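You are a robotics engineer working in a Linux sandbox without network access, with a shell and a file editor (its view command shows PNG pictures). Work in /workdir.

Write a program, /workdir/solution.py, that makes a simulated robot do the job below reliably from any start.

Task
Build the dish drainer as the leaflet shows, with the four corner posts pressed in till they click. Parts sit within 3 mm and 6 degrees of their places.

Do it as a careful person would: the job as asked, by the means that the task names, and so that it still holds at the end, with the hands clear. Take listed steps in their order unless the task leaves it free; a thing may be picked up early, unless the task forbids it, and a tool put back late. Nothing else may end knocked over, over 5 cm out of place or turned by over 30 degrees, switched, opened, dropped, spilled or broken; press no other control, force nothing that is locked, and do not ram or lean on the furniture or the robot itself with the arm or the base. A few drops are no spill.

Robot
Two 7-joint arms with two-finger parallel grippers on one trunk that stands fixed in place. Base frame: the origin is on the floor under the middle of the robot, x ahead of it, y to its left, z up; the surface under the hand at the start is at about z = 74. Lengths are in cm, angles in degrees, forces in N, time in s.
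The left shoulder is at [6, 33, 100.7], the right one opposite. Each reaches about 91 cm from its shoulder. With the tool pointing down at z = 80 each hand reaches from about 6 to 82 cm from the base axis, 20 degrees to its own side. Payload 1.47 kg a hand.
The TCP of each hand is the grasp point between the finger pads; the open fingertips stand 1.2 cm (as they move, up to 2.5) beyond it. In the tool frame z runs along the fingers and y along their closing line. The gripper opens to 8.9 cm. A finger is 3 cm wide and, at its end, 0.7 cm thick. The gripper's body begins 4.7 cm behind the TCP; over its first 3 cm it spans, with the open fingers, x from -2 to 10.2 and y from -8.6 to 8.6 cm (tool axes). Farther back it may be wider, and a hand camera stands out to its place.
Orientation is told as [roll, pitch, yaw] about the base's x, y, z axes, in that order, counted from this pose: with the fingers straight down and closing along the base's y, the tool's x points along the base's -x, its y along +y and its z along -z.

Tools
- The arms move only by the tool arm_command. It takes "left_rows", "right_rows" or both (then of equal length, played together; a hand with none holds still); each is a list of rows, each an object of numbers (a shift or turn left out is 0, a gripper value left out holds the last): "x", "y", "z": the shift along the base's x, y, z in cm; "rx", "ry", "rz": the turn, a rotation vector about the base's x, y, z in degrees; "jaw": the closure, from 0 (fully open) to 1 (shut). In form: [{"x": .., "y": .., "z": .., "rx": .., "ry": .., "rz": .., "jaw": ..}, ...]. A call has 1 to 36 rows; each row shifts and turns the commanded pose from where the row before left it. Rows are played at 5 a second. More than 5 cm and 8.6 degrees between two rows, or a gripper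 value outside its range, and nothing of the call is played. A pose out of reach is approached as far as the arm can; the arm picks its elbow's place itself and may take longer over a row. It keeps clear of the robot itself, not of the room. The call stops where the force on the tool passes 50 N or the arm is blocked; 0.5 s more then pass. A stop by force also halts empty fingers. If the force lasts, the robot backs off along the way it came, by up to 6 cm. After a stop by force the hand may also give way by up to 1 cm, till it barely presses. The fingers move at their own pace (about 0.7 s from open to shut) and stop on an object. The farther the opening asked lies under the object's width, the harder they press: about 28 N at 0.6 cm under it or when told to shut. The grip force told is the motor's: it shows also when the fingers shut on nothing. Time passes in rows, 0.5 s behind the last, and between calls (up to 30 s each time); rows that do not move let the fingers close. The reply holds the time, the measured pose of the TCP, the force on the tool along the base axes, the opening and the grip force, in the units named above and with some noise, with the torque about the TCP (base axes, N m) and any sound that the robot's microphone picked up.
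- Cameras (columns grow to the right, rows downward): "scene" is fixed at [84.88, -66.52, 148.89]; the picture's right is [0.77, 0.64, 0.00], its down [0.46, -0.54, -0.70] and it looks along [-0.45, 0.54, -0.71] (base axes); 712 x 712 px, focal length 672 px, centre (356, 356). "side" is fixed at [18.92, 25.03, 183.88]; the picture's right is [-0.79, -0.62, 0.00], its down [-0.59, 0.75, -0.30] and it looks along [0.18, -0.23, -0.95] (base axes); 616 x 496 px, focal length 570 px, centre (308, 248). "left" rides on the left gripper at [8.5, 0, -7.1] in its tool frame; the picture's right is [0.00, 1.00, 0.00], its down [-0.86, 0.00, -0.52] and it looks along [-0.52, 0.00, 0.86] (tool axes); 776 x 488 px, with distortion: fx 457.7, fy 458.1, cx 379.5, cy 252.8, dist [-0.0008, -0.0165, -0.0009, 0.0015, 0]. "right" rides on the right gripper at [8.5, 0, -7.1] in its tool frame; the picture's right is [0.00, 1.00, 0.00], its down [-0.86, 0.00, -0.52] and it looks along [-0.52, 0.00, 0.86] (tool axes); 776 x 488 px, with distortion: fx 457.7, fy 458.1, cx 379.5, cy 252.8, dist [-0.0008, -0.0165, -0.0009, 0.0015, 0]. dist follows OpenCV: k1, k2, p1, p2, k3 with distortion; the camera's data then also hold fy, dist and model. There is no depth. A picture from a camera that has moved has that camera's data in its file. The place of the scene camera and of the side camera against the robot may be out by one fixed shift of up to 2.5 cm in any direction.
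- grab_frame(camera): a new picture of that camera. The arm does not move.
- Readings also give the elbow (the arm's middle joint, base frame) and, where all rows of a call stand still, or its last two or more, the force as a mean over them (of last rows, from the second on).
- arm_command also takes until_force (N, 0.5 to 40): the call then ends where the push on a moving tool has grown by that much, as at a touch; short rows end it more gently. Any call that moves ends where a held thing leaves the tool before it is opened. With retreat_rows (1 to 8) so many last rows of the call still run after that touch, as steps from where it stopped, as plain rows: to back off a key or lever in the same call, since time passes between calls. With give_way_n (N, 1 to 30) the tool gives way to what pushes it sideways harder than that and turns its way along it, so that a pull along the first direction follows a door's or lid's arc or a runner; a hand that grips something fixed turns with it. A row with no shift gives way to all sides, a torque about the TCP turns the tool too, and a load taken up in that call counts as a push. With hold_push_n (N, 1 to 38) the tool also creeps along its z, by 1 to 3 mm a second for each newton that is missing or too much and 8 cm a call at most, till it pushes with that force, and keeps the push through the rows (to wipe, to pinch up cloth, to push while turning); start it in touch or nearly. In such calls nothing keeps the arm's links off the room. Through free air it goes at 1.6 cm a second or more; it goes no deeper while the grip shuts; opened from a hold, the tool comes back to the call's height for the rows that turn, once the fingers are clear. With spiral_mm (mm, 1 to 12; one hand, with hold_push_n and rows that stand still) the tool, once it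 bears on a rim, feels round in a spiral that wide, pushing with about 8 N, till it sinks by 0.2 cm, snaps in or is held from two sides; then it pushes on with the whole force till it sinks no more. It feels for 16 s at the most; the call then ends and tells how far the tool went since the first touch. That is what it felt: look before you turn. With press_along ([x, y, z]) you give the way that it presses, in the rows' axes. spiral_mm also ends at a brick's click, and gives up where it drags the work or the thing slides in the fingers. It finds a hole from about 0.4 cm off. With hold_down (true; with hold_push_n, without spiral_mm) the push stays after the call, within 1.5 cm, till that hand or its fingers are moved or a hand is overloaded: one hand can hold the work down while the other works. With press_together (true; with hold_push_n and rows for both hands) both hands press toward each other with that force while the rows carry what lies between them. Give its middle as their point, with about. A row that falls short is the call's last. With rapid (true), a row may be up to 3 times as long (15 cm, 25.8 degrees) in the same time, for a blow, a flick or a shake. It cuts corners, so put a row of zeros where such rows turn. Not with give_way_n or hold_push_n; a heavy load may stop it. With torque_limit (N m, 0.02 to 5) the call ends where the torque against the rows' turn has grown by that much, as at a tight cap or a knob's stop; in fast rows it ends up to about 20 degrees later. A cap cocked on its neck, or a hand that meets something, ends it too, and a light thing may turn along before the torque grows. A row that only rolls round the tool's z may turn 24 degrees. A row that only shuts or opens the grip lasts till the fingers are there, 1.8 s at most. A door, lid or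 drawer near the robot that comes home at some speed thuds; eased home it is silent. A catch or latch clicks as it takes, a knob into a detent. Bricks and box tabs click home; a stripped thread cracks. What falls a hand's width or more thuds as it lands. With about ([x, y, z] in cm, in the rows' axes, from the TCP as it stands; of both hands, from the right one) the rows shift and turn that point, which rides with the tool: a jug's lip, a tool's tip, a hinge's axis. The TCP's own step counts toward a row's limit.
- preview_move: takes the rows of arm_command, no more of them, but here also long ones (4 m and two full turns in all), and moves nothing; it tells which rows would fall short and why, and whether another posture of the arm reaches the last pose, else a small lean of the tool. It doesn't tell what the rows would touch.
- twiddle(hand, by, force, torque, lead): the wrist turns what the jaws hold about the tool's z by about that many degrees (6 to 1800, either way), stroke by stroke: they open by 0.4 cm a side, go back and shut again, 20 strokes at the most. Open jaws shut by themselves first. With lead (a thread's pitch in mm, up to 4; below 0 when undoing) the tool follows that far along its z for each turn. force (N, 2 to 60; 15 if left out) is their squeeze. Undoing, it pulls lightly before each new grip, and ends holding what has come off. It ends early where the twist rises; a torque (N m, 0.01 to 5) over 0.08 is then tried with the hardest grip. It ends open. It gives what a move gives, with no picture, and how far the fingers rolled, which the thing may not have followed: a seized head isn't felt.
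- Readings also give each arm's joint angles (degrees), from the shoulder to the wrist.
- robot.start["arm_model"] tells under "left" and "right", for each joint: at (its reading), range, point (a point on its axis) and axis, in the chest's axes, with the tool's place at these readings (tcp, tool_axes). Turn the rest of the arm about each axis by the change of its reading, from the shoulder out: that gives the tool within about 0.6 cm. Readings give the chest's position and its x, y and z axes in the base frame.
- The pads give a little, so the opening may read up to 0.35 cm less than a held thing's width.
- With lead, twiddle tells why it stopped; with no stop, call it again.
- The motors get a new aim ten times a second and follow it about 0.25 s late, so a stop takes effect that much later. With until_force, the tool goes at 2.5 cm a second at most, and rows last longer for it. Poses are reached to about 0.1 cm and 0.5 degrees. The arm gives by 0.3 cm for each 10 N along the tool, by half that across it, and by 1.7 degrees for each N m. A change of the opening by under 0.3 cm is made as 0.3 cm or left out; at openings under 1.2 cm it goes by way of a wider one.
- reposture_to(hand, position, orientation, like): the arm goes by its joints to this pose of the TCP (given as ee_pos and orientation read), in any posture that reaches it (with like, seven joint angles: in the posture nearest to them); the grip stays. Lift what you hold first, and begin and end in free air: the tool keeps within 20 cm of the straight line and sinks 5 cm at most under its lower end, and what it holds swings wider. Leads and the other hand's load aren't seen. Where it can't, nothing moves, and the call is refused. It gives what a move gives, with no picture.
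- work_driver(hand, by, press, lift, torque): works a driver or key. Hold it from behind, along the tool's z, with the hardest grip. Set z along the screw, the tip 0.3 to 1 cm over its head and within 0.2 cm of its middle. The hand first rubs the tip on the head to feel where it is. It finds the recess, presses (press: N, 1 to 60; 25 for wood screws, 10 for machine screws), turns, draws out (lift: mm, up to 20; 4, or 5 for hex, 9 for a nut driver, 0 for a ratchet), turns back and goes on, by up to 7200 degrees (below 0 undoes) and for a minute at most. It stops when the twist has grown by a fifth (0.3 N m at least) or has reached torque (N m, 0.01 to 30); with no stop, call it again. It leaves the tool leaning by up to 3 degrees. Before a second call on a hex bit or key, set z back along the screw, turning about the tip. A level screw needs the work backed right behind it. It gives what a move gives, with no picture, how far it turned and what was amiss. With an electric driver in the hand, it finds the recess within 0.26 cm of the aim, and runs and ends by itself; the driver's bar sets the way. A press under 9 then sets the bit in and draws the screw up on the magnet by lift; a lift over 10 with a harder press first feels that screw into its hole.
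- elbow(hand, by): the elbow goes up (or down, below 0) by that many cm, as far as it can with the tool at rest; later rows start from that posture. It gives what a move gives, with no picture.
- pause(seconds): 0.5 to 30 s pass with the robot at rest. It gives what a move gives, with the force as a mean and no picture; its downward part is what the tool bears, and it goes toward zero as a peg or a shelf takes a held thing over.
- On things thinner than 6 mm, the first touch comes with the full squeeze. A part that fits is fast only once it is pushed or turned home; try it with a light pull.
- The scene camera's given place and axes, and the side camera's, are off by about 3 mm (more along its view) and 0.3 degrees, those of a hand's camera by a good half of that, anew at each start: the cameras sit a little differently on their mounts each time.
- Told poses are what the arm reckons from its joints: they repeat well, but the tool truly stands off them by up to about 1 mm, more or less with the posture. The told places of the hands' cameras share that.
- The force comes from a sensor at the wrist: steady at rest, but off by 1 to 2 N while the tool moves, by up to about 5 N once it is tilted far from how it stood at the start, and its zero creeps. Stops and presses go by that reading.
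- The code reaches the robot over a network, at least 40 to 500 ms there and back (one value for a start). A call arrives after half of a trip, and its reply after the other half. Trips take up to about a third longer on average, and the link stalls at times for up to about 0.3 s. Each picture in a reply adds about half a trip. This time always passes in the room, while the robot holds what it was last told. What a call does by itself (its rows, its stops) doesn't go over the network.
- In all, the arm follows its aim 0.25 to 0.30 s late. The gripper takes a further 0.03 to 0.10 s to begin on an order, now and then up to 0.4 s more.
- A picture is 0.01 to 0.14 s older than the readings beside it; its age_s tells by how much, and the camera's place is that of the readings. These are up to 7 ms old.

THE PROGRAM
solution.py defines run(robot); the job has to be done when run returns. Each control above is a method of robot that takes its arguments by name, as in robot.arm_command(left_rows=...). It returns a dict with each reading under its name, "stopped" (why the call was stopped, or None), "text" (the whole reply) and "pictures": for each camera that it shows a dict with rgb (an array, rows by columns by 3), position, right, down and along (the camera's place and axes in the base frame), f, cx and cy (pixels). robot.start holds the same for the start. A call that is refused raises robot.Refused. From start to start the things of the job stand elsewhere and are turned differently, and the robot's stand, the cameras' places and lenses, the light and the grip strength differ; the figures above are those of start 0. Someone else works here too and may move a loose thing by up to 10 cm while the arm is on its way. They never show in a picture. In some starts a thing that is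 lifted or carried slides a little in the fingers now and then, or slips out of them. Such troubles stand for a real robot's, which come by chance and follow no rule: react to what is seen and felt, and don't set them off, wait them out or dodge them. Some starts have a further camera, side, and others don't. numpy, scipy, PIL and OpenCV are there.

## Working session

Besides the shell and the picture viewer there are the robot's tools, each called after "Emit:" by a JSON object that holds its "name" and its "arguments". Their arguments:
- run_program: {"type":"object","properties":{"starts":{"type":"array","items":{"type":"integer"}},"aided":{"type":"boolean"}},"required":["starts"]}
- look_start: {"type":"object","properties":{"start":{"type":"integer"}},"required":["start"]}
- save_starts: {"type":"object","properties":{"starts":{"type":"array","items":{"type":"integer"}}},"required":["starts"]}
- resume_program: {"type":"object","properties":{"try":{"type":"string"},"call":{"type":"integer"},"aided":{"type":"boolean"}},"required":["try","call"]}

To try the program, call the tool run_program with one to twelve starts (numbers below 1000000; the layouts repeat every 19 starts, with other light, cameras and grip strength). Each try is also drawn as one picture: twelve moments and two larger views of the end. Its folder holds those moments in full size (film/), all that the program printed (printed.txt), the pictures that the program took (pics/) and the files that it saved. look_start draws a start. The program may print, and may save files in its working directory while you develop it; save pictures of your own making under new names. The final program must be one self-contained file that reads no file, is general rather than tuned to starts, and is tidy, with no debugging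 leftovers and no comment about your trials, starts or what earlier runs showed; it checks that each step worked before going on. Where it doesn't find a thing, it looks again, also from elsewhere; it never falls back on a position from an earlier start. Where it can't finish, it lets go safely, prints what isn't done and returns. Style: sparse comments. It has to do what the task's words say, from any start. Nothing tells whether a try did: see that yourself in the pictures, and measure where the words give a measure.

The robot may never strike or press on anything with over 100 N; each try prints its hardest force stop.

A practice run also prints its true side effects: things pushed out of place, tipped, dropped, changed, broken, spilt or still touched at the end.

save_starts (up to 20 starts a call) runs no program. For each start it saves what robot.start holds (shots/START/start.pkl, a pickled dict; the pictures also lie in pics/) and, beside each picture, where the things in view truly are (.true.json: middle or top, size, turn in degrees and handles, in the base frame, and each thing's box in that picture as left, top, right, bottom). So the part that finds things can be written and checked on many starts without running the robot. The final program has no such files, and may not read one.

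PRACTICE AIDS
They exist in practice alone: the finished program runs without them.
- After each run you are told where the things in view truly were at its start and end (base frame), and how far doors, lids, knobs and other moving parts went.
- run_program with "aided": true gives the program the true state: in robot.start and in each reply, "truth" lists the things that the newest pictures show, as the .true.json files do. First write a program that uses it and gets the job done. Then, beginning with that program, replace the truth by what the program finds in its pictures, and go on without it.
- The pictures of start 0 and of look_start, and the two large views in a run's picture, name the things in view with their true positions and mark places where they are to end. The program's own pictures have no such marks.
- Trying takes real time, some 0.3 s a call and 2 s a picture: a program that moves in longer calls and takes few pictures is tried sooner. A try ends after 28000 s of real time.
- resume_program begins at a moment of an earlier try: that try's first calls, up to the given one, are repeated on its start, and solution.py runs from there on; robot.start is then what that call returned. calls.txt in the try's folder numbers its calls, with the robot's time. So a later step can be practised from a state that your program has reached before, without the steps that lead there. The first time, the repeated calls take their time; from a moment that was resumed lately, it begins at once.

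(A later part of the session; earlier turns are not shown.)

```bash
cd /workdir; head -c 28000 src/70_job.py
```

```text
# ---------------------------------------------------------------- moving about and finding things

# What stands ready on each board, and how deep it sits there.
STOCK = dict(
    rack=[('hoop', frame((8, (i - 2.5) * 4.1, 1.2), 90), 2.2) for i in range(6)],
    tray=[('divider', frame((-7, -1, 1.2), 90), 2.)] + [('rail', frame((0, y, 1)), 0) for y in (-7.4, -12.2)]
    + [(kind, frame((x, y, z)), depth) for kind, y, z, depth in (('peg', 5.5, 1.4, 1.2), ('post', 10.8, 1.2, 1.8))
       for x in (-10.5, -3.5, 3.5, 10.5)])


class Relief:
    """The heights of everything on the table, widened by 2 cm."""

    def __init__(self, bodies):
        self.z = np.full((140, 200), TABLE + 3, np.float32)
        for body in bodies:
            P = put(body.pose(), body.shape.skin)
            np.maximum.at(self.z, self.cells(P), P[:, 2])
        self.z = cv2.dilate(self.z, np.ones((5, 5)))

    def cells(self, P):
        return tuple(np.clip((P[:, :2] + (0, 100)).round().astype(int), 0, (139, 199)).T)

    def lift(self, P):
        return (self.z[self.cells(P)] - P[:, 2]).max() + 1.2


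def hand_on(part):
    return part.parent if isinstance(part.parent, Arm) else None


class Bench:
    """What is known of the table, and the moves that need only that."""

    def __init__(self, robot):
        self.robot, self.arms, self.bodies, self.homes, self.boards = robot, [], [], [], []
        self.arms += [Arm(robot, side, self.arms) for side in ('right', 'left')]
        self.centre = np.array([55, 0, TABLE])

    def add(self, kind, local, parent=None):
        self.bodies.append(Body(kind, local, parent))
        return self.bodies[-1]

    def but(self, bodies):
        return [b for b in self.bodies if b not in bodies]

    def family(self, body):
        """The fixture that a body stands on, and all that sits firmly on it."""
        root = body.line()[-1]
        return root, [b for b in self.bodies if root in b.line() and (b.kind, root.kind) != ('hoop', 'base')]

    def other(self, arm):
        return self.arms[1 - self.arms.index(arm)]

    def outline(self, arm):
        """Points on a hand and its load, in the tool frame; the load may have slid."""
        load = [put(b.local, b.shape.skin) + slid * EZ for b in self.bodies if b.parent is arm for slid in (0, 1.8)]
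        return np.vstack([hand_skin(round(arm.width, 1))[0]] + load)

    def relief(self):
        return Relief([b for b in self.bodies if not hand_on(b)])

    def travel(self, arm, goal):
        """Goes up as far as needed, across and down."""
        skin, relief, way = self.outline(arm), self.relief(), [arm.T] + arm.path(goal, 4.4)
        poses, height = way, 0
        for _ in range(3):
            lifts = [(T[2, 3], relief.lift(put(T, skin))) for T in poses]
            height = max([height] + [z + lift for z, lift in lifts if lift > .01])
            poses = [arm.within_reach(shifted(T, max(0, height - T[2, 3]) * EZ)) for T in way]
        arm.fly(poses[:1] + poses + [poses[-1], goal])

    def approach(self, arm, goal):
        """Travels to a pose that need not be reached exactly."""
        with contextlib.suppress(Trouble):
            self.travel(arm, goal)

    def gap(self, arm, T):
        """How far a hand at T would stay from the other hand, across the table."""
        own, far = (arm.sign * put(U, hand_skin(round(a.width, 1))[0])[:, 1] for a, U in ((arm, T), (self.other(arm), self.other(arm).T)))
        return own.min() - far.max()

    def make_way(self, arm, goal=None):
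        """Parks the other arm beside the work, half stretched, unless it is clear of a given goal."""
        other = self.other(arm)
        y = self.centre[1] + (47 if other.sign > 0 else -55)
        spot = frame((other.shoulder[0] + np.sqrt(max(400, 47 ** 2 - (y - other.shoulder[1]) ** 2)), y, 103), 180) @ UPRIGHT
        if norm((other.T - spot)[:3, 3]) > 3 and (goal is None or min(self.gap(arm, goal), self.gap(arm, arm.T)) < 4):
            self.approach(other, spot)

    def station(self, arm, point, distance, yaw, pitch):
        """The pose from which a hand's camera shows a point, as near to the asked one as the arm can get."""
        T = frame(yaw=yaw, pitch=pitch) @ UPRIGHT
        skin, relief = self.outline(arm), self.relief()
        T = shifted(T, point - put(T @ arm.mount, distance * EZ))
        for _ in range(2):
            P = put(T, skin)
            T = arm.within_reach(shifted(T, (0, min(0, arm.wall - 2 - P[:, 1].max()), max(0, relief.lift(P)))))
        return T

    def peer(self, arm, point, distance, winding, pitch):
        d = point - arm.shoulder
        self.approach(arm, self.station(arm, point, distance, np.degrees(np.arctan2(d[1], d[0])) + 180 + winding, pitch))
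        return arm.look()

    def watch(self, arm, point):
        """Brings the other hand's camera to look at a point from the side."""
        other = self.other(arm)
        if other.width < 8:
            other.jaw(OPEN)
        for distance in (36, 42, 48, 54, 60):
            T = self.station(other, point, distance, arm.sign * (58 if point[0] > 52 else 115), -24)
            if self.gap(other, T) > 7:
                break
        if norm((other.T - T)[:3, 3]) > 4:
            self.approach(other, T)

    def look_round(self, arm, point, distance):
        """Three pictures of a point from different sides."""
        self.make_way(arm)
        stations = ((-100, 5), (0, 15), (100, 5))[::1 if arm.winding(arm.T) < 0 else -1]
        return [self.peer(arm, point, distance, winding, pitch) for winding, pitch in stations]

    def locate(self, root, views, half, spread, tone=0.):
        """Finds the base, a board or the leaflet near its supposed pose. Tells whether it fits there."""
        group, others = self.family(root)[1], [b for b in self.bodies if root not in b.line()]
        top, yaws = TopView(views, root.local[:3, 3], half, others), yaw_of(root.local) + np.arange(-spread, spread + 1, 1.5)
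        root.local = propose(top, root.kind, [frame((0, 0, TABLE))], yaws, tone, 1)[0][1]
        fit(views, [root], [level(root, .5, 2)], self.bodies, .5)
        share = fit(views, group, [level(root, .2, 1)] + [Free(v.slack, .04, 0) for v in views], self.bodies, .3)[root][0]
        dbg('fixture', root.kind, root.local, share)
        return share > .45

    def relocate(self, root, arm, point):
        for distance in (38, 46):
            if self.locate(root, self.look_round(arm, point, distance), 26, 45):
                return
        raise Lost(f'the {root.kind} is not to be found')

    def survey(self):
        right, left = self.arms
        first = [arm.view(self.robot.start['pictures'][arm.side]) for arm in self.arms]
        base = self.base = self.add('base', frame(self.centre, -90))
        if not self.locate(base, first, (34, 36), 21):
            base.local = frame(self.centre, -90)
            self.relocate(base, right, self.centre - (8, 0, 0))
        centre = self.centre = base.local[:3, 3].copy()
        right.limit, left.limit = centre[1] + 21, 29 - centre[1]
        right.wall = left.wall = centre[1] + 61
        leaflet, missing = self.add('leaflet', frame(centre + (16, 0, 0))), []
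        for arm, kind, loose in zip(self.arms, ('tray', 'rack'), (['holder'], ['runner'] * 2)):
            views = self.look_round(arm, centre, 30)
            share = fit(views, [base], [Free(arm.lens, .25, .3), level(base, .3, .5)] + [Free(v.slack, .04, 0) for v in views], self.bodies, .5)
            dbg('lens', arm.lens.local, base.local, share[base])
            first += views
            middle = centre + (-2, arm.sign * 34, 0)
            views = self.look_round(arm, middle, 38)
            board = self.add(kind, frame(middle))
            self.boards.append(board)
            for part, local, depth in STOCK[kind]:
                self.homes.append(Slot(part, local, board, depth))
                self.add(part, local, board)
            if not self.locate(board, views, 26, 24):
                board.local = frame(middle)
                self.relocate(board, arm, middle)
            for part in loose:
                rated, T = search(part, views, middle, 32, self.bodies)
                dbg('loose', part, T, rated)
                if rated > SURE[part]:
                    self.add(part, T)
                else:
                    missing.append(Body(part, frame(middle - (10, arm.sign * 14, 0))))
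        leaflet.local = frame(centre + (20, 0, 0))
        if not self.locate(leaflet, first, (14, 34), 12, 1):
            leaflet.local = frame(centre + (16, 0, 0))
        for part in missing:
            self.find(part)

    def glance(self, kind, point, distance, half, guess):
        """Searches round a point for a loose part. Returns the best rating and pose."""
        arm = self.arms[int(point[1] > self.centre[1] - 3)]
        arm.jaw(OPEN)
        views = self.look_round(arm, point, distance)
        found = search(kind, views, point, half, self.bodies)
        if guess is not None:
            found = max(found, settle_on(kind, guess, views, self.bodies, .7), key=lambda f: f[0])
        dbg('found', kind, point, *found)
        return found

    def find(self, part):
        """Looks for a part that is not where it was believed to be: nearby, then all over the table.
        What only may be the part is looked at again from close by."""
        self.bodies, kind, best = self.but([part]), part.kind, (0., None)
        near = np.r_[part.middle()[:2], TABLE + 1]
        wide = sorted((self.centre + (-5, y, 1) for y in (-42, -15, 15, 42)), key=lambda p: norm(p - near))
        for point, distance, half, guess in [(near, 32, 22, part.pose())] + [(p, 38, 28, None) for p in wide]:
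            rated, T = self.glance(kind, point, distance, half, guess)
            if .3 < rated < SURE[kind] + .05:
                rated, T = self.glance(kind, put(T, part.shape.middle), 24, 12, T)
            if T is not None:
                best = max(best, (rated - norm(put(T, part.shape.middle) - near) / 400, T), key=lambda f: f[0])
            if rated > SURE[kind]:
                break
        if best[0] < .4:
            raise Lost(f'a {kind} is not to be found')
        part.parent, part.local = None, best[1]
        self.bodies.append(part)


# ---------------------------------------------------------------- the job

WANTED = dict(runner=2, hoop=6, holder=1, divider=1, post=4, rail=2, peg=4)

# Where to try, against a slot's middle, when a part does not go in at once.
PROBES = [(0, 0, 0), (0, 0, 0), (0, .12, 0), (0, -.12, 0), (.14, 0, 0), (-.14, 0, 0), (0, 0, 0)]


class Job(Bench):
    def __init__(self, robot):
        super().__init__(robot)
        self.slots, self.placed, self.clicked, self.failed, self.plan = {}, {}, set(), [], None

    def planner(self, part=None, clearance=.6):
        room = [(frame((50, 0, TABLE - 10)), (100, 200, 10), False, None), (frame((50, self.arms[0].wall + 10, 100)), (100, 10, 100), False, None)]
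        arm = part and hand_on(part)
        solids = room + [s for b in self.but(self.placed.values()) + list(self.placed) for s in b.solids()]
        return Planner(self.arms, solids, self.failed, arm and (arm, arm.T, arm.width), clearance)

    def spots(self, part):
        """Free places on the boards where a part can be set down."""
        spots = [home for home in self.homes if home.kind == part.kind and home.depth]
        if part.kind in BARS + ('holder',):
            places = [(-6, y, 0) for y in (-10, -5, 0, 5, 10)] + [(x, y, 90) for x in (-11, -7, -3) for y in (-3, 3)]
            spots += [Slot(part.kind, frame((x, y, 1), yaw), board) for board in self.boards for x, y, yaw in places]
        free = []
        for spot in spots:
            solids = [s for b in self.but([part]) for s in b.solids() if b is not spot.parent or not spot.depth and s[0][2, 3] > TABLE + 1]
            if Solids(solids).least(put(spot.pose(), spot.shape.skin), 1).min() > .9:
                free.append(spot)
        return free

    def meetings(self, part):
        """Places in the air where a part can change hands."""
        relief = self.relief()
        poses = [shifted(T, (min(self.centre[0], 48), self.centre[1] / 2, 0)) for T in bearings(part.kind)]
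        return [Slot(part.kind, shifted(T, (relief.lift(put(T, part.shape.skin)) + 5) * EZ), None) for T in poses]

    def next_move(self, parts, slots):
        for clearance in (.6, .35, .15):
            planner = self.planner(parts[0], clearance)
            plans = [[planner.plan(p, s) for s in slots] for p in parts]
            costs = np.array([[min(p.cost, 99) for p in row] for row in plans])
            pairs = sorted(zip(*linear_sum_assignment(costs)), key=lambda k: costs[k])
            if costs[pairs[0]] < 99:
                return plans[pairs[0][0]][pairs[0][1]]
            for moves, (i, j) in itertools.product((2, 3), pairs):
                plan = planner.route(parts[i], slots[j], self.spots(parts[i]) + self.meetings(parts[i]), moves)
                if plan.arm:
                    return plan

    def choose(self, slots):
        parts = [b for b in self.but(self.placed.values()) if b.kind == slots[0].kind]
        if plan := self.next_move([p for p in parts if hand_on(p)] or parts, slots):
            return plan
        for part in parts:
            if hand_on(part):
                self.let_go(part)
            if part.parent is None:
                self.find(part)
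        if plan := self.next_move(parts, slots):
            return plan
        raise Lost(f'no {slots[0].kind} can be gripped and brought to its place')

    def examine(self, plan):
        """Hovers over the part and makes sure of its pose. Tells whether the plan still holds."""
        arm, part, giver = plan.arm, plan.part, hand_on(plan.part)
        before, goal = part.pose(), taking(plan)
        if giver:
            self.travel(arm, shifted(goal, 14 * way_out(goal, True)))
            views = [arm.look()]
            arm.shift(-9 * way_out(goal, True))
        elif part.parent is None:
            views = [self.peer(arm, part.middle(), 22, arm.winding(goal) - np.copysign(70, arm.winding(goal)), 0)]
            self.travel(arm, shifted(goal, 7 * EZ))
        else:
            views = []
            self.travel(arm, shifted(goal, 5 * EZ))
        views.append(arm.look())
        if giver:
            self.in_hand(part, views + [giver.look()], part.local, 5)
        elif part.parent is None:
            part.local = settle_on(part.kind, before, views, self.but([part]), .5)[1]
        else:
            root, group = self.family(part)
            own = dict(rail=level(part, .3, 1), divider=Free(part, (.1, .1, 0), (3, 0, 1))).get(part.kind, Free(part, (.02, .02, 0), .4))
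            shares = fit(views, group, [level(root, .15, .2), own], self.bodies, .7 if part.kind == 'divider' else .3)
            if max(shares[root][0], shares[part][0]) < .4:
                self.relocate(root, arm, root.local[:3, 3].copy())
                return False
        share = fit(views[-1:], [part], [], self.bodies)[part]
        dbg('pre', part.kind, share, 'moved', inv(before) @ part.pose(), 'local', part.local)
        if share[0] < .4:
            raise Trouble(f'the {part.kind} is no longer where it was')
        steady = norm(put(part.pose(), part.shape.skin) - put(before, part.shape.skin)).max() < .6
        if giver and not steady:
            arm.shift(9 * way_out(goal, True))
        return steady

    def pick(self, plan):
        arm, part, giver, grasp = plan.arm, plan.part, hand_on(plan.part), grasps(plan.part.kind)[plan.grasp]
        goal, loose = taking(plan), part.parent is None
        way, start = way_out(goal, giver), 2.5 if part.kind in BARS else 4.4
        shallow = grasp.shallow and not giver
        if arm.follow(arm.path(shifted(goal, start * way), 3)) or arm.shift((.5 * shallow - start) * way, 1., until_force=6):
            dbg('BUMP', arm.T, goal)
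            raise Trouble('the fingers met something')
        if shallow:
            growth = finger_reach(grasp.width) - finger_reach(plan.opening)
            arm.shift(-(.9 + growth) * way, .12, until_force=3)
            if grasp.rough:
                arm.shift((.07 + growth) * way)
        arm.jaw(0)
        dbg(' grip', arm.width, arm.force, inv(goal) @ arm.T)
        if not -.25 < arm.width - grasp.width < (.6 if grasp.rough else .2):
            raise Trouble('the grip missed')
        part.attach(arm)
        if not grasp.rough:
            part.local = twist(untwist(grasp.rock @ part.local @ plan.take) * (1, 0, 1, 0, 1, 0)) @ inv(plan.take)
        if loose and part.kind in BARS:
            expected = part.middle()
            self.in_hand(part, [arm.look()], part.local, 1)
            if norm(part.middle() - expected) > 1.5:
                part.attach(None)
                raise Trouble(f'the {part.kind} has been moved')
        if giver:
            giver.jaw(min(giver.width + 1.2, OPEN))
            giver.shift(14 * way_out(giver.T, True))
            self.make_way(arm)
        elif arm.shift(3 * EZ, 1.):
            raise Trouble('the lift was stopped')

    def in_hand(self, part, views, grasped, play):
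        """Fits a held part, first as it was grasped and then slid or turned between the pads. Returns how
        well it shows and how it is now taken to be grasped, which changes only where it has plainly moved."""
        pivot = inv(grasped) @ frame(1.4 * EZ)

        def attempt(start, shift, turn):
            part.local = start
            share, count = fit(views, [part], [Free(part, shift, turn, pivot)], self.bodies, .3)[part]
            return (share - .35) * count, share, part.local

        slides = [shifted(grasped, z * EZ) for z in np.arange(-2, 2.1, .5)]
        axis = np.eye(3)[np.abs(grasped[0, :3]).argmax()]
        span = np.ptp(part.shape.skin @ axis) / 2 + 2
        rounds = [slides, [grasped @ frame(x * axis) for x in np.arange(-span, span, .6)]]
        rounds += [[turned(T, frame(pitch=s * pitch), 1.4 * EZ) for T in slides for s in (-1, 1)] for pitch in (8, 16, 25)]
        steady = best = attempt(grasped, (.05, .03, 0), (.5, 0, .3))
        for starts in rounds:
            best = max(best, *(attempt(T, (.3, .05 * play, .3), (play, 4, play / 2)) for T in starts), key=lambda f: f[0])
            if best[1] > (.7 if part.kind in BARS else .6):
                break
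        moved = best[0] > steady[0] + .15 * abs(steady[0]) + 4
        dbg(' SLID' if moved else ' aim part', steady[:2], 'wide', best[:2], inv(pivot) @ inv(grasped) @ best[2] @ pivot)
        _, share, part.local = best if moved else steady
        return share, part.local if moved else grasped

    def aim(self, plan, grasped):
        """Looks at the held part and at its place with both cameras, and corrects both."""
        arm, part = plan.arm, plan.part
        if arm.width < grasps(part.kind)[plan.grasp].width - .2:
            raise Trouble(f'the {part.kind} has slipped out')
        own, side = views = arm.look(), self.other(arm).look()
        root, group = self.family(plan.slot)
        hover = inv(root.local) @ shifted(arm.T, 3 * EZ)

        def anchor():
            shares = (fit([own], group, [level(root, .1, .1)], self.bodies, .3), fit([side], group, [Free(side.slack, .15, 0)], self.bodies, .3))
            dbg('  anchor', shares[0][root], shares[1][root], side.slack.local[:3, 3])
            return max(rating(*share[root]) for share in shares) > .4

        if not anchor():
            side.slack.local = np.eye(4)
            fit(views, group, [level(root, .5, 2)], self.bodies, 1.1)
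            dbg(' aim again', root.local)
            if not anchor():
                self.relocate(root, arm, root.local[:3, 3].copy())
                self.travel(arm, root.local @ hover)
                self.watch(arm, part.middle())
                return self.aim(plan, grasped)
        return self.in_hand(part, views, grasped, 1)[1]

    def corner_first(self, arm, tool):
        """Dips one corner of the holder into the frame and draws it into the frame's corner."""
        corner = np.array([2.5, -4.25, 0])
        inward = -np.sign(corner)
        for offset, height, tilt, step in ((.25, 1.6, 1, 1.), (.25, .8, 1, .2), (-.14, .8, 1, .1), (-.14, .5, 1, .1), (-.04, .4, 0, .1)):
            goal = tool(frame(offset * inward + height * EZ) @ turned(np.eye(4), frame(pitch=5 * tilt, roll=4 * tilt), corner))
            stopped = arm.follow(arm.path(goal, step), until_force=4) if height == .8 and offset > 0 else arm.follow(arm.path(goal, step))
            dbg('  corner', (arm.T - goal)[:3, 3], arm.force, bool(stopped))

    def lower(self, plan):
        """Lets the held part down into its slot, looking again and feeling for the way where it catches."""
        arm, part, slot = plan.arm, plan.part, plan.slot
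        turn, grasped = plan.leave @ inv(plan.take), part.local

        def tool(offset):
            return slot.pose() @ offset @ turn @ inv(part.local)

        hover = tool(frame((slot.depth + 4) * EZ))
        self.make_way(arm, hover)
        self.travel(arm, hover)
        self.watch(arm, slot.middle() + (slot.depth + 1) * EZ)
        grasped = self.aim(plan, grasped)
        for attempt, probe in enumerate(PROBES):
            for _ in range(2):
                if arm.follow(arm.path(tool(frame((slot.depth + .5) * EZ)), 2)):
                    raise Trouble('the way down was stopped')
                grasped = self.aim(plan, grasped)
                goal = tool(frame((slot.depth + .5) * EZ))
                if np.abs(untwist(goal @ inv(arm.T))[3:]).max() < np.radians(.6) and norm((goal - arm.T)[:3, 3]) < .3:
                    break
            miss = (slot.pose() @ frame(probe) - part.pose() @ inv(turn))[:3, 3] * (1, 1, 0)
            if part.kind == 'holder' and slot.depth:
                self.corner_first(arm, tool)
            elif np.abs(miss).max() > .05:
                arm.shift(miss)
            seat = tool(np.eye(4))[2, 3]
            stopped = arm.shift((seat - 1 - arm.T[2, 3]) * EZ, .25, until_force=6)
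            dbg(' down', attempt, 'miss', miss[:2], 'short', arm.T[2, 3] - seat, arm.force, bool(stopped))
            if arm.T[2, 3] - seat > .3 and attempt == len(PROBES) - 1:
                arm.feel_in(3)
                dbg(' spiral', arm.T[2, 3] - seat)
            tips_below = max(0, part.shape.lowest(part.pose()) - put(arm.T, hand_skin(round(arm.width, 1))[0])[:, 2].min())
            if arm.T[2, 3] - seat < .3 + tips_below * (part.kind == 'runner') or not slot.depth:
                return
            arm.shift((seat + slot.depth + .5 - arm.T[2, 3]) * EZ, 1.)
        raise Trouble(f'the {part.kind} would not go in')

    def click(self, arm, slot):
        for force in (18, 35):
            if 'snap' not in arm.heard:
                arm.shift(-1.5 * EZ, .15, until_force=force)
                dbg(' press', force, arm.force, arm.heard)
        if 'snap' in arm.heard:
            self.clicked.add(slot)

    def place(self, plan):
        arm, part, slot = plan.arm, plan.part, plan.slot
        if slot.parent is None:
            self.make_way(arm)
            return self.travel(arm, slot.pose() @ plan.leave)
        arm.heard = ''
        self.lower(plan)
        if part.kind == 'post' and slot.parent is self.base:
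            self.click(arm, slot)
        arm.jaw(.93 if part.kind == 'hoop' else release_width(grasps(part.kind)[plan.grasp]))
        dbg(' release', arm.width)
        part.parent, part.local = slot.parent, slot.local
        rises = [*np.arange(.3, 3.4, .3), 6] if part.kind == 'hoop' else [1.5, 3, 4.5, 6]
        arm.follow([shifted(arm.T, rise * way_out(arm.T)) for rise in rises])
        if not slot.depth:
            part.attach(None)

    def measure(self, slot, views):
        """Fits the part in a slot, within the play that it has there. Tells how well it shows."""
        part, found = self.placed[slot], []
        for lean in (0, -4, 4) if part.kind == 'hoop' else (0,):
            part.local = slot.local @ turned(np.eye(4), frame(pitch=lean), .8 * EZ)
            play = Free(part, (.03, .03, 0), (.2, 2, .3), frame(.8 * EZ)) if part.kind == 'hoop' else Free(part, (.04, .04, 0), .3)
            found.append((*fit(views, [part], [play], self.bodies, .3)[part], part.local))
        share, count, part.local = max(found, key=lambda f: f[0])
        dbg(' check', part.kind, share, count, inv(slot.local) @ part.local)
        if part.kind not in ('hoop', 'holder'):
            part.local = slot.local
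        return share, count

    def point_at(self, slot, centre, radius):
        """Brings shut fingers over the top of a fitted part, a ball about the height centre.
        Returns the arm and the point of the part that they would touch."""
        plan = self.planner(clearance=.15).plan(slot, slot)
        if not plan.arm:
            raise Trouble(f'a fitted {slot.kind} cannot be reached')
        arm, rest = plan.arm, slot.pose() @ plan.take
        top = put(slot.pose(), centre * EZ) - radius * rest[:3, 2]
        self.make_way(arm, rest)
        arm.jaw(0)
        self.travel(arm, shifted(rest, top - put(rest, finger_reach(0) * EZ) + 4 * EZ))
        return arm, put(inv(slot.pose()), top)

    def press_home(self, slot):
        """Presses on the top of a post that did not click while it was held."""
        arm = self.point_at(slot, 7.75, .35)[0]
        arm.heard = ''
        arm.shift(-5 * EZ, .3, until_force=4)
        self.click(arm, slot)
        arm.shift(4 * EZ)

    def straighten(self, slot):
        """Sets the shut fingers on the crown of a leaning hoop and draws it upright."""
        hoop, (arm, crown) = self.placed[slot], self.point_at(slot, 4.05, 4.31)
        for attempt in range(5):
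            view = arm.look()
            fit([view], self.family(slot)[1], [level(self.base, .1, .1)], self.bodies, .3)
            if self.measure(slot, [view])[0] < .4 or apart(hoop, slot)[1] < 2 or attempt == 4:
                return
            top, across = put(hoop.pose(), crown), slot.pose()[:3, 0]
            arm.shift(top - put(arm.T, finger_reach(0) * EZ) + .8 * EZ)
            arm.shift(-1.4 * EZ, .12, until_force=3)
            dbg(' straighten', put(arm.T, finger_reach(0) * EZ) - top, arm.force)
            draw = (hoop.pose()[:3, 3] - top) @ across * across
            arm.follow([shifted(arm.T, share * draw - .12 * EZ) for share in (0, 0, *np.linspace(0, 1.3, 9), 1.3, 1.15, 1, 1, 1)])
            dbg('  drawn', put(arm.T, finger_reach(0) * EZ) - put(slot.pose(), crown), arm.force)
            arm.follow([shifted(arm.T, z * EZ) for z in (.1, .2, .4, 2, 4)])

    def check(self, plan):
        arm, part, slot = plan.arm, plan.part, plan.slot
        view = arm.look()
        self.placed[slot] = part
        fit([view], self.family(slot)[1], [level(self.base, .1, .15)], self.bodies, .5 if part.kind == 'holder' else .3)
        if self.measure(slot, [view])[0] < .42:
            del self.placed[slot]
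            raise Trouble(f'the {part.kind} does not show in its place')
        if part.kind == 'hoop' and apart(part, slot)[1] > 2:
            self.straighten(slot)
        if part.kind == 'post' and slot not in self.clicked:
            self.press_home(slot)

    def set_down(self, plan):
        """Puts the held part on the nearest free spot, to be gripped anew. Tells whether there is one."""
        arm, part = plan.arm, plan.part
        planner, width = self.planner(), release_width(grasps(part.kind)[plan.grasp])
        for spot in sorted(self.spots(part), key=lambda s: norm(s.middle() - part.middle())):
            if leave := planner.best(arm, spot, plan.grasp, (width,)):
                self.place(plan._replace(slot=spot, leave=leave[1]))
                return True
        return False

    def let_go(self, part):
        """Lowers a held part onto the emptiest stretch of a board, however it hangs in the fingers."""
        arm = hand_
```

```bash
cd /workdir; sed -n '/def let_go/,$p' src/70_job.py; cat v/drop.py; cat build.py; cat lib/hook.py; cat lib/dev.py; cat lg.sh ev.sh
```

```text
    def let_go(self, part):
        """Lowers a held part onto the emptiest stretch of a board, however it hangs in the fingers."""
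        arm = hand_on(part)
        skin, relief, board = self.outline(arm), self.relief(), self.boards[self.arms.index(arm)]
        ways = [put(board.pose(), (x, y, 0)) - part.middle() for x in (-7, 0, 7) for y in (-6, 0, 6)]
        poses = [shifted(arm.T, d + relief.lift(put(arm.T, skin) + d) * EZ) for d in ways]
        self.make_way(arm)
        self.travel(arm, arm.within_reach(min(poses, key=lambda T: T[2, 3])))
        arm.shift(-12 * EZ, .5, until_force=4)
        arm.jaw(arm.width + 1.5)
        part.attach(None)
        arm.shift(6 * way_out(arm.T))

    def seek(self, part):
        """Finds a part anew; it may turn out to sit in its place after all."""
        self.placed = {slot: other for slot, other in self.placed.items() if other is not part}
        self.find(part)
        for slot in self.slots[part.kind]:
            if slot not in self.placed and np.less(apart(part, slot), (.3, 6)).all():
                self.placed[slot], part.parent, part.local = part, slot.parent, slot.local

    def recover(self, plan, tries):
        arm, part, holder = plan.arm, plan.part, hand_on(plan.part)
        if holder is not arm:
            arm.jaw(plan.opening)
            arm.shift((12 if holder else 4) * way_out(arm.T, holder))
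        if holder and holder.width < .15:
            part.attach(None)
            holder.shift(4 * way_out(holder.T))
        elif holder:
            if tries % 3 and (holder is not arm or self.set_down(plan)):
                return
            self.let_go(part)
        self.seek(part)

    def step(self, kind, depth, places):
        slots = self.slots.setdefault(kind, [Slot(kind, frame(p), parent, depth) for parent, p in places])
        tries = 0
        while tries or (todo := [s for s in slots if s not in self.placed]):
            try:
                if tries:
                    self.recover(self.plan, tries)
                    tries = 0
                    continue
                plan = self.plan = self.choose(todo)
                dbg('==', kind, plan.arm.side, plan.cost, plan.take, plan.slot.local, 'direct' if plan.slot in slots else 'VIA')
                if not hand_on(plan.part):
                    self.make_way(plan.arm, plan.part.parent and taking(plan))
                plan.arm.jaw(plan.opening)
                if self.examine(plan):
                    self.pick(plan)
                    self.place(plan)
                    if plan.slot in slots:
                        self.check(plan)
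            except Trouble as trouble:
                dbg('TROUBLE', str(trouble), self.plan.arm.T, self.plan.arm.width)
                self.failed.append((self.plan.part, self.plan.arm, self.plan.grasp))
                tries = sum(failed[0] is self.plan.part for failed in self.failed)
                if tries > 8:
                    raise Lost(str(trouble)) from trouble
        return [self.placed[s] for s in slots]

    def audit(self):
        """Looks the drainer over and mends what it can. Tells whether all was well."""
        arm = self.plan.arm
        arm.jaw(OPEN)
        views = self.look_round(arm, self.base.middle() + 4 * EZ, 27)
        fit(views, self.family(self.base)[1], [level(self.base, .2, .3)] + [Free(v.slack, .04, 0) for v in views], self.bodies, .5)
        seen = {slot: self.measure(slot, views) for slot in self.placed}
        missing = [slot for slot, (share, count) in seen.items() if share < .35 and count > 30]
        leaning = [slot for slot, part in self.placed.items() if part.kind == 'hoop' and apart(part, slot)[1] > 2.5]
        dbg('AUDIT', len(missing), len(leaning))
        for slot in missing:
            self.seek(self.placed[slot])
        for slot in () if missing else leaning:
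            self.straighten(slot)
        return not missing and not leaning

    def build(self):
        base = self.base
        self.step('runner', 1.4, [(base, (RUNNER_X, s * RUNNER_Y, FLOOR)) for s in (-1, 1)])
        self.step('hoop', 1.6, [(base, (RUNNER_X + x, 0, FLOOR)) for x in HOOP_HOLES])
        holder, = self.step('holder', 1.2, [(base, (FRAME_X, 0, FLOOR))])
        self.step('divider', 8.2, [(holder, (0, 0, .3))])
        self.step('post', 1.75, [(base, (i * SOCKET_X, j * SOCKET_Y, FLOOR)) for i, j in SIGNS])
        rails = self.step('rail', 1.5, [(base, (0, s * SOCKET_Y, FLOOR + SHOULDER)) for s in (-1, 1)])
        self.step('peg', 1.2, [(rail, (x, 0, .2)) for rail in rails for x in PEG_HOLES])

    def complete(self):
        for _ in range(4):
            self.build()
            with contextlib.suppress(Trouble):
                if self.audit():
                    return

    def withdraw(self):
        for part in filter(hand_on, self.bodies):
            with contextlib.suppress(Trouble):
                self.let_go(part)
        for arm in self.arms:
            self.make_way(arm)

    def undone(self):
        fitted = [slot.kind for slot in self.placed]
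        notes = [f'{n - fitted.count(kind)} of {n} {kind}s not fitted' for kind, n in WANTED.items() if fitted.count(kind) < n]
        notes += [f'a {part.kind} is askew' for slot, part in self.placed.items() if not np.less(apart(part, slot), (.3, 6)).all()]
        return notes + ['a post was not heard to click' for slot in self.placed if slot.kind == 'post' and slot not in self.clicked]


def run(robot):
    job = Job(robot)
    try:
        job.survey()
        job.complete()
    except (Lost, Trouble, robot.Refused) as error:
        print('Stopped:', error)
    job.withdraw()
    notes = job.undone()
    print('Not done: ' + '; '.join(notes) if notes else 'The drainer is built.')
_pick = Job.pick
DROPPED = []
def pick(s, plan):
    _pick(s, plan)
    rng = s.__dict__.setdefault('rng', np.random.default_rng(int(abs(s.centre[0] * 1e5))))
    kinds = s.__dict__.setdefault('kinds', list(rng.permutation(['runner', 'hoop', 'hoop', 'holder', 'divider', 'post', 'post', 'rail', 'peg', 'peg'])[:4]))
    kind = plan.part.kind
    left = WANTED[kind] - sum(x.kind == kind for x in s.placed)
    if kind in kinds and kind not in DROPPED and plan.slot.parent and rng.random() < 1 / left:
        DROPPED.append(kind); arm = plan.arm; frac = rng.choice([0, 0, .3, .6, .9])
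        if frac:
            goal = shifted(arm.T, (plan.slot.middle() - plan.part.middle()) * (1, 1, 0) * frac)
            goal = shifted(goal, max(0, s.relief().lift(put(goal, s.outline(arm)))) * EZ)
            s.make_way(arm); s.travel(arm, arm.within_reach(goal))
        elif rng.random() < .5: arm.shift(-rng.uniform(0, 2) * EZ)
        dbg('DROP', kind, frac, plan.part.middle())
        arm.jaw(arm.width + 1); arm.jaw(0)
        if arm.width < .15: raise Trouble('dropped')
Job.pick = pick
import glob,sys,re
s=''.join(open(f).read() for f in sorted(glob.glob('/workdir/src/*.py')))
mode=sys.argv[1] if len(sys.argv)>1 else 'dev'
if mode=='release': s=re.sub(r'(?m)^ *dbg\(.*\n','',s)
else: s+=open('/workdir/lib/hook.py').read()
if mode=='survey': s+='\nJob.build=lambda s: None\n'
if mode=='resume':
    import base64,zlib
    d=open(glob.glob(f'/workdir/runs/{sys.argv[2]}*')[0]+f'/state_{sys.argv[3]}.pkl','rb').read()
    s+=f'\nRESUME=({sys.argv[3]},{base64.b64encode(zlib.compress(d))!r})\n'
open('/workdir/solution.py','w').write(s)
for extra in sys.argv[4:] if mode=='resume' else sys.argv[2:]: open('/workdir/solution.py','a').write('\n'+(open(extra).read() if extra.endswith('.py') else extra)+'\n')


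# ---- dev hook
import pickle, time, traceback
NCALL = [0]
def _fmt(a):
    if isinstance(a, str): return a
    if isinstance(a, np.ndarray) and a.shape == (4, 4):
        e = Rotation.from_matrix(a[:3, :3]).as_euler('xyz', degrees=True)
        return '<%.2f %.2f %.2f|%.1f %.1f %.1f>' % (*a[:3, 3], *e)
    if isinstance(a, (list, tuple, np.ndarray)): return '(' + ' '.join(map(_fmt, a)) + ')'
    if isinstance(a, (float, np.floating)): return '%.2f' % a
    return str(a)
LOGF = []
def dbg(*a):
    import warnings
    with warnings.catch_warnings():
        warnings.simplefilter('ignore')
        s = '%d ' % NCALL[0] + ' '.join(map(_fmt, a))
    print(s, file=LOGF[0], flush=True) if LOGF else print(s)
class Recorder:
    def __init__(s, robot):
        s.robot, s.start, s.Refused = robot, robot.start, robot.Refused
        s.f = open('rec.pkl', 'wb'); s.save('start', {}, robot.start)
    def save(s, name, k, r):
        r = dict(r); r['pictures'] = {c: {a: b for a, b in p.items() if a != 'rgb'} for c, p in (r.get('pictures') or {}).items()}
        pickle.dump((name, k, r, NCALL[0]), s.f); s.f.flush()
    def __getattr__(s, name):
        def call(**k):
            r = getattr(s.robot, name)(**k); NCALL[0] += 1; s.save(name, k, r); return r
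        return call

import io, base64, zlib
class _P(pickle.Pickler):
    def persistent_id(s, o):
        if isinstance(o, type) and globals().get(o.__name__) is o and o.__name__ in ('Job', 'Arm', 'Body', 'Slot', 'View', 'Plan', 'Grasp'): return o.__name__
        if type(o).__name__ in ('Recorder', 'Replay'): return 'robot'
        if type(o).__name__ == 'View': return 'none'
def dump_job(job):
    f = io.BytesIO(); keep = [a.__dict__.pop('reply', None) for a in job.arms]
    _P(f).dump(job)
    for a, r in zip(job.arms, keep): a.reply = r
    return f.getvalue()
def load_job(data, robot):
    u = type('U', (pickle.Unpickler,), dict(persistent_load=lambda s, i: robot if i == 'robot' else None if i == 'none' else globals()[i]))(io.BytesIO(data))
    return u.load()
_choose = Job.choose
def choose(s, *a, **k):
    if LOGF: open('state_%d.pkl' % NCALL[0], 'wb').write(dump_job(s))
    return _choose(s, *a, **k)
Job.choose = choose
RESUME = None
_run = run
def run(robot):
    LOGF.append(open('log.txt', 'w')); t = time.time()
    try:
        if RESUME:
            NCALL[0] = RESUME[0]
            job = load_job(zlib.decompress(base64.b64decode(RESUME[1])), Recorder(robot))
            for a in job.arms: a.read(robot.start)
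            job.complete(); job.withdraw(); print(job.undone())
        else: _run(Recorder(robot))
    except Exception: dbg(traceback.format_exc()); print(traceback.format_exc()[-300:])
    dbg('real', time.time() - t, 'cpu', time.process_time())
STOP_AFTER = None
_check = Job.check
def check(s, plan):
    global STOP_AFTER
    _check(s, plan)
    if STOP_AFTER is not None:
        STOP_AFTER -= 1
        if STOP_AFTER <= 0: raise Lost('dev stop')
Job.check = check
import os,glob,pickle,sys,numpy as np,cv2
sys.path.insert(0,'/workdir/lib')
from mont import mont
exec(compile(''.join(open(f).read() for f in sorted(glob.glob('/workdir/src/*.py'))+['/workdir/lib/hook.py']),'src','exec'))
np.set_printoptions(precision=3,suppress=True,linewidth=170)
def draw(view,bodies,scene=None,zoom=1,box=None,gamma=.8):
    im=view.image.astype(np.float32); l,w=im[...,0],im[...,1]
    im=np.dstack([l-.7*w,l,l+.3*w]).clip(0,255); im=(255*(im/255)**gamma).astype(np.uint8)
    x0,y0,x1,y1=box or (0,0,*view.size)
    im=cv2.resize(im[y0:y1,x0:x1],None,fx=zoom,fy=zoom,interpolation=cv2.INTER_CUBIC)
    bl=view.blockers(scene or bodies)
    for b in bodies:
        e=Edges(view,b,bl)
        if len(e.index)<1: continue
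        e.search(.05); s=e.support()
        for uv,q in zip(view.project(e.world()[0])[0],s):
            p=((uv-(x0,y0)+.5)*zoom-.5)
            c=(0,255,0) if q>.35 else (0,0,255)
            if zoom>=2: cv2.circle(im,tuple(int(round(a*16)) for a in p),14,c,-1,cv2.LINE_AA,4)
            else: cv2.circle(im,tuple(int(round(a*16)) for a in p),10,c,-1,cv2.LINE_AA,4)
    return im
def desc(T): return np.r_[T[:3,3],Rotation.from_matrix(T[:3,:3]).as_euler('xyz',degrees=True)]

class End(Exception): pass
class Replay:
    Refused=type('Refused',(Exception,),{})
    def __init__(s,run,stop=10**9):
        s.dir=glob.glob(f'/workdir/runs/{run}*')[0]; s.rec=[]; s.stop=stop
        f=open(s.dir+'/rec.pkl','rb')
        try:
            while 1: s.rec.append(pickle.load(f))
        except EOFError: pass
        files=sorted(f for f in glob.glob(s.dir+'/pics/*.png') if not f.split('/')[-1].startswith('000'))
        s.file=dict(zip([i for i,r in enumerate(s.rec) if r[0]=='grab_frame'],files))
        NCALL[0]=0; s.start=s.get(0)
    def get(s,i):
        r=dict(s.rec[i][2]); r['pictures']={c:dict(p,rgb=cv2.imread(f)[...,::-1]) for c,p in r['pictures'].items() if os.path.exists(f:=s.file.get(i,f'{s.dir}/pics/000_{c}.png'))}
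        return r
    def __getattr__(s,name):
        def call(**k):
            i=NCALL[0]+1
            if name=='elbow' and not (i<len(s.rec) and s.rec[i][0]=='elbow'): return s.get(max(j for j in range(i) if s.rec[j][0]!='grab_frame'))
            while name!='elbow' and i<len(s.rec) and s.rec[i][0]=='elbow': i+=1
            # skip or hold arm commands so that small changes in the settling do not break the replay
            if name!='arm_command' or 'until_force' in k or 'jaw' in list(k.values())[0][0]:
                while name!='elbow' and i<len(s.rec) and (s.rec[i][0]=='elbow' or s.rec[i][0]=='arm_command' and s.plain(i)): i+=1
            elif i<len(s.rec) and not (s.rec[i][0]=='arm_command' and s.plain(i)):
                j=i-1
                while s.rec[j][0]!='arm_command': j-=1
                return s.get(j)
            if i>=len(s.rec) or i>s.stop or s.rec[i][0]!=name: raise End(i)
            if i>NCALL[0]+1 and name=='grab_frame':
                for a in s.job.arms: a.read(s.rec[i-1][2])
            NCALL[0]=i; return s.get(i)
        return call
    def plain(s,i):
        k=s.rec[i][1]; return 'until_force' not in k and 'jaw' not in list(k.values())[0][0]
FITS=[]
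_fit=fit
def fit(views,bodies,free,scene,reach=.4):
    r=_fit(views,bodies,free,scene,reach)
    if NCALL[0] in SHOW: FITS.append((NCALL[0],[draw(v,bodies,scene,**SHOW[NCALL[0]]) for v in views]))
    return r
SHOW={}
def replay(run,stop=10**9,what='build'):
    r=Replay(run,stop); j=r.job=Job(r)
    try:
        j.survey()
        if what=='build': j.build()
    except (End,Lost): pass
    return j
def resume(run,call,stop=10**9):
    """replays from a saved state"""
    r=Replay(run,stop); NCALL[0]=call
    j=r.job=load_job(open(f'{r.dir}/state_{call}.pkl','rb').read(),r)
    try: j.build()
    except (End,Lost): pass
    return j
def calls(run,a,b):
    r=Replay(run)
    for i in range(a,min(b+1,len(r.rec))):
        n,k,rep,c=r.rec[i]
        side='left' if 'left_rows' in k or k.get('hand')=='left' else 'right'
        rows=k.get(side+'_rows') or []
        tot=np.array([[x.get(q,0) for q in('x','y','z','rx','ry','rz')] for x in rows]).sum(0) if rows else ''
        if n=='grab_frame': print(c,'look',r.file.get(i,'').split('/')[-1]); continue
        print(c,side[0],n[:5],{q:w for q,w in k.items() if 'rows' not in q} or '',len(rows),'jaw %.2f'%rows[0]['jaw'] if rows and 'jaw' in rows[0] else ' '.join('%.1f'%t for t in tot),rep[side+'_ee_pos'],rep[side+'_contact_force'],rep[side+'_grip_width'],(rep['stopped'] or '')[:90],rep.get('heard',''))
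#!/bin/bash
# lg.sh RUN_startN [grep -v pattern] [from] [to]: compact log
f=$(ls -d /workdir/runs/$1*|head -1)/log.txt
grep -v -e cand -e "${2:-aim part}" $f | grep -v '^ ' | awk -v a=${3:-0} -v b=${4:-99999} '$1+0>=a && $1+0<=b' | cut -c1-260 | sed 's/-0\.00\b/0/g; s/\b0\.00\b/0/g; s/-0\.0\b/0/g; s/\b0\.0\b/0/g; s/\b0\././g; s/ True ()//' | awk '/==|TROUBLE/{printf "\n%s",$1} {$1=""; printf "%s;", $0}'; echo
#!/bin/bash
# ev.sh RUN: the unusual events of each start
for d in /workdir/runs/$1_start*; do echo "--- $(basename $d)"; awk '/==/{k=$3" "$4} /DROP|TROUBLE|SLID|spiral|found|VIA|again|straighten|Lost|Error|BUMP|SHORT|real|GIVE|rake/{print $1,k":",substr($0,length($1)+2)}' $d/log.txt | grep -v "${2:-zzz}" | sed 's/; the commanded pose is now the measured one//; s/ it sank and bears again, or is held fro.*//; s/-0\.00\b/0/g; s/\b0\.00\b/0/g; s/-0\.0\b/0/g; s/\b0\.0\b/0/g; s/\b0\././g; s/  */ /g' | cut -c1-170; done
```

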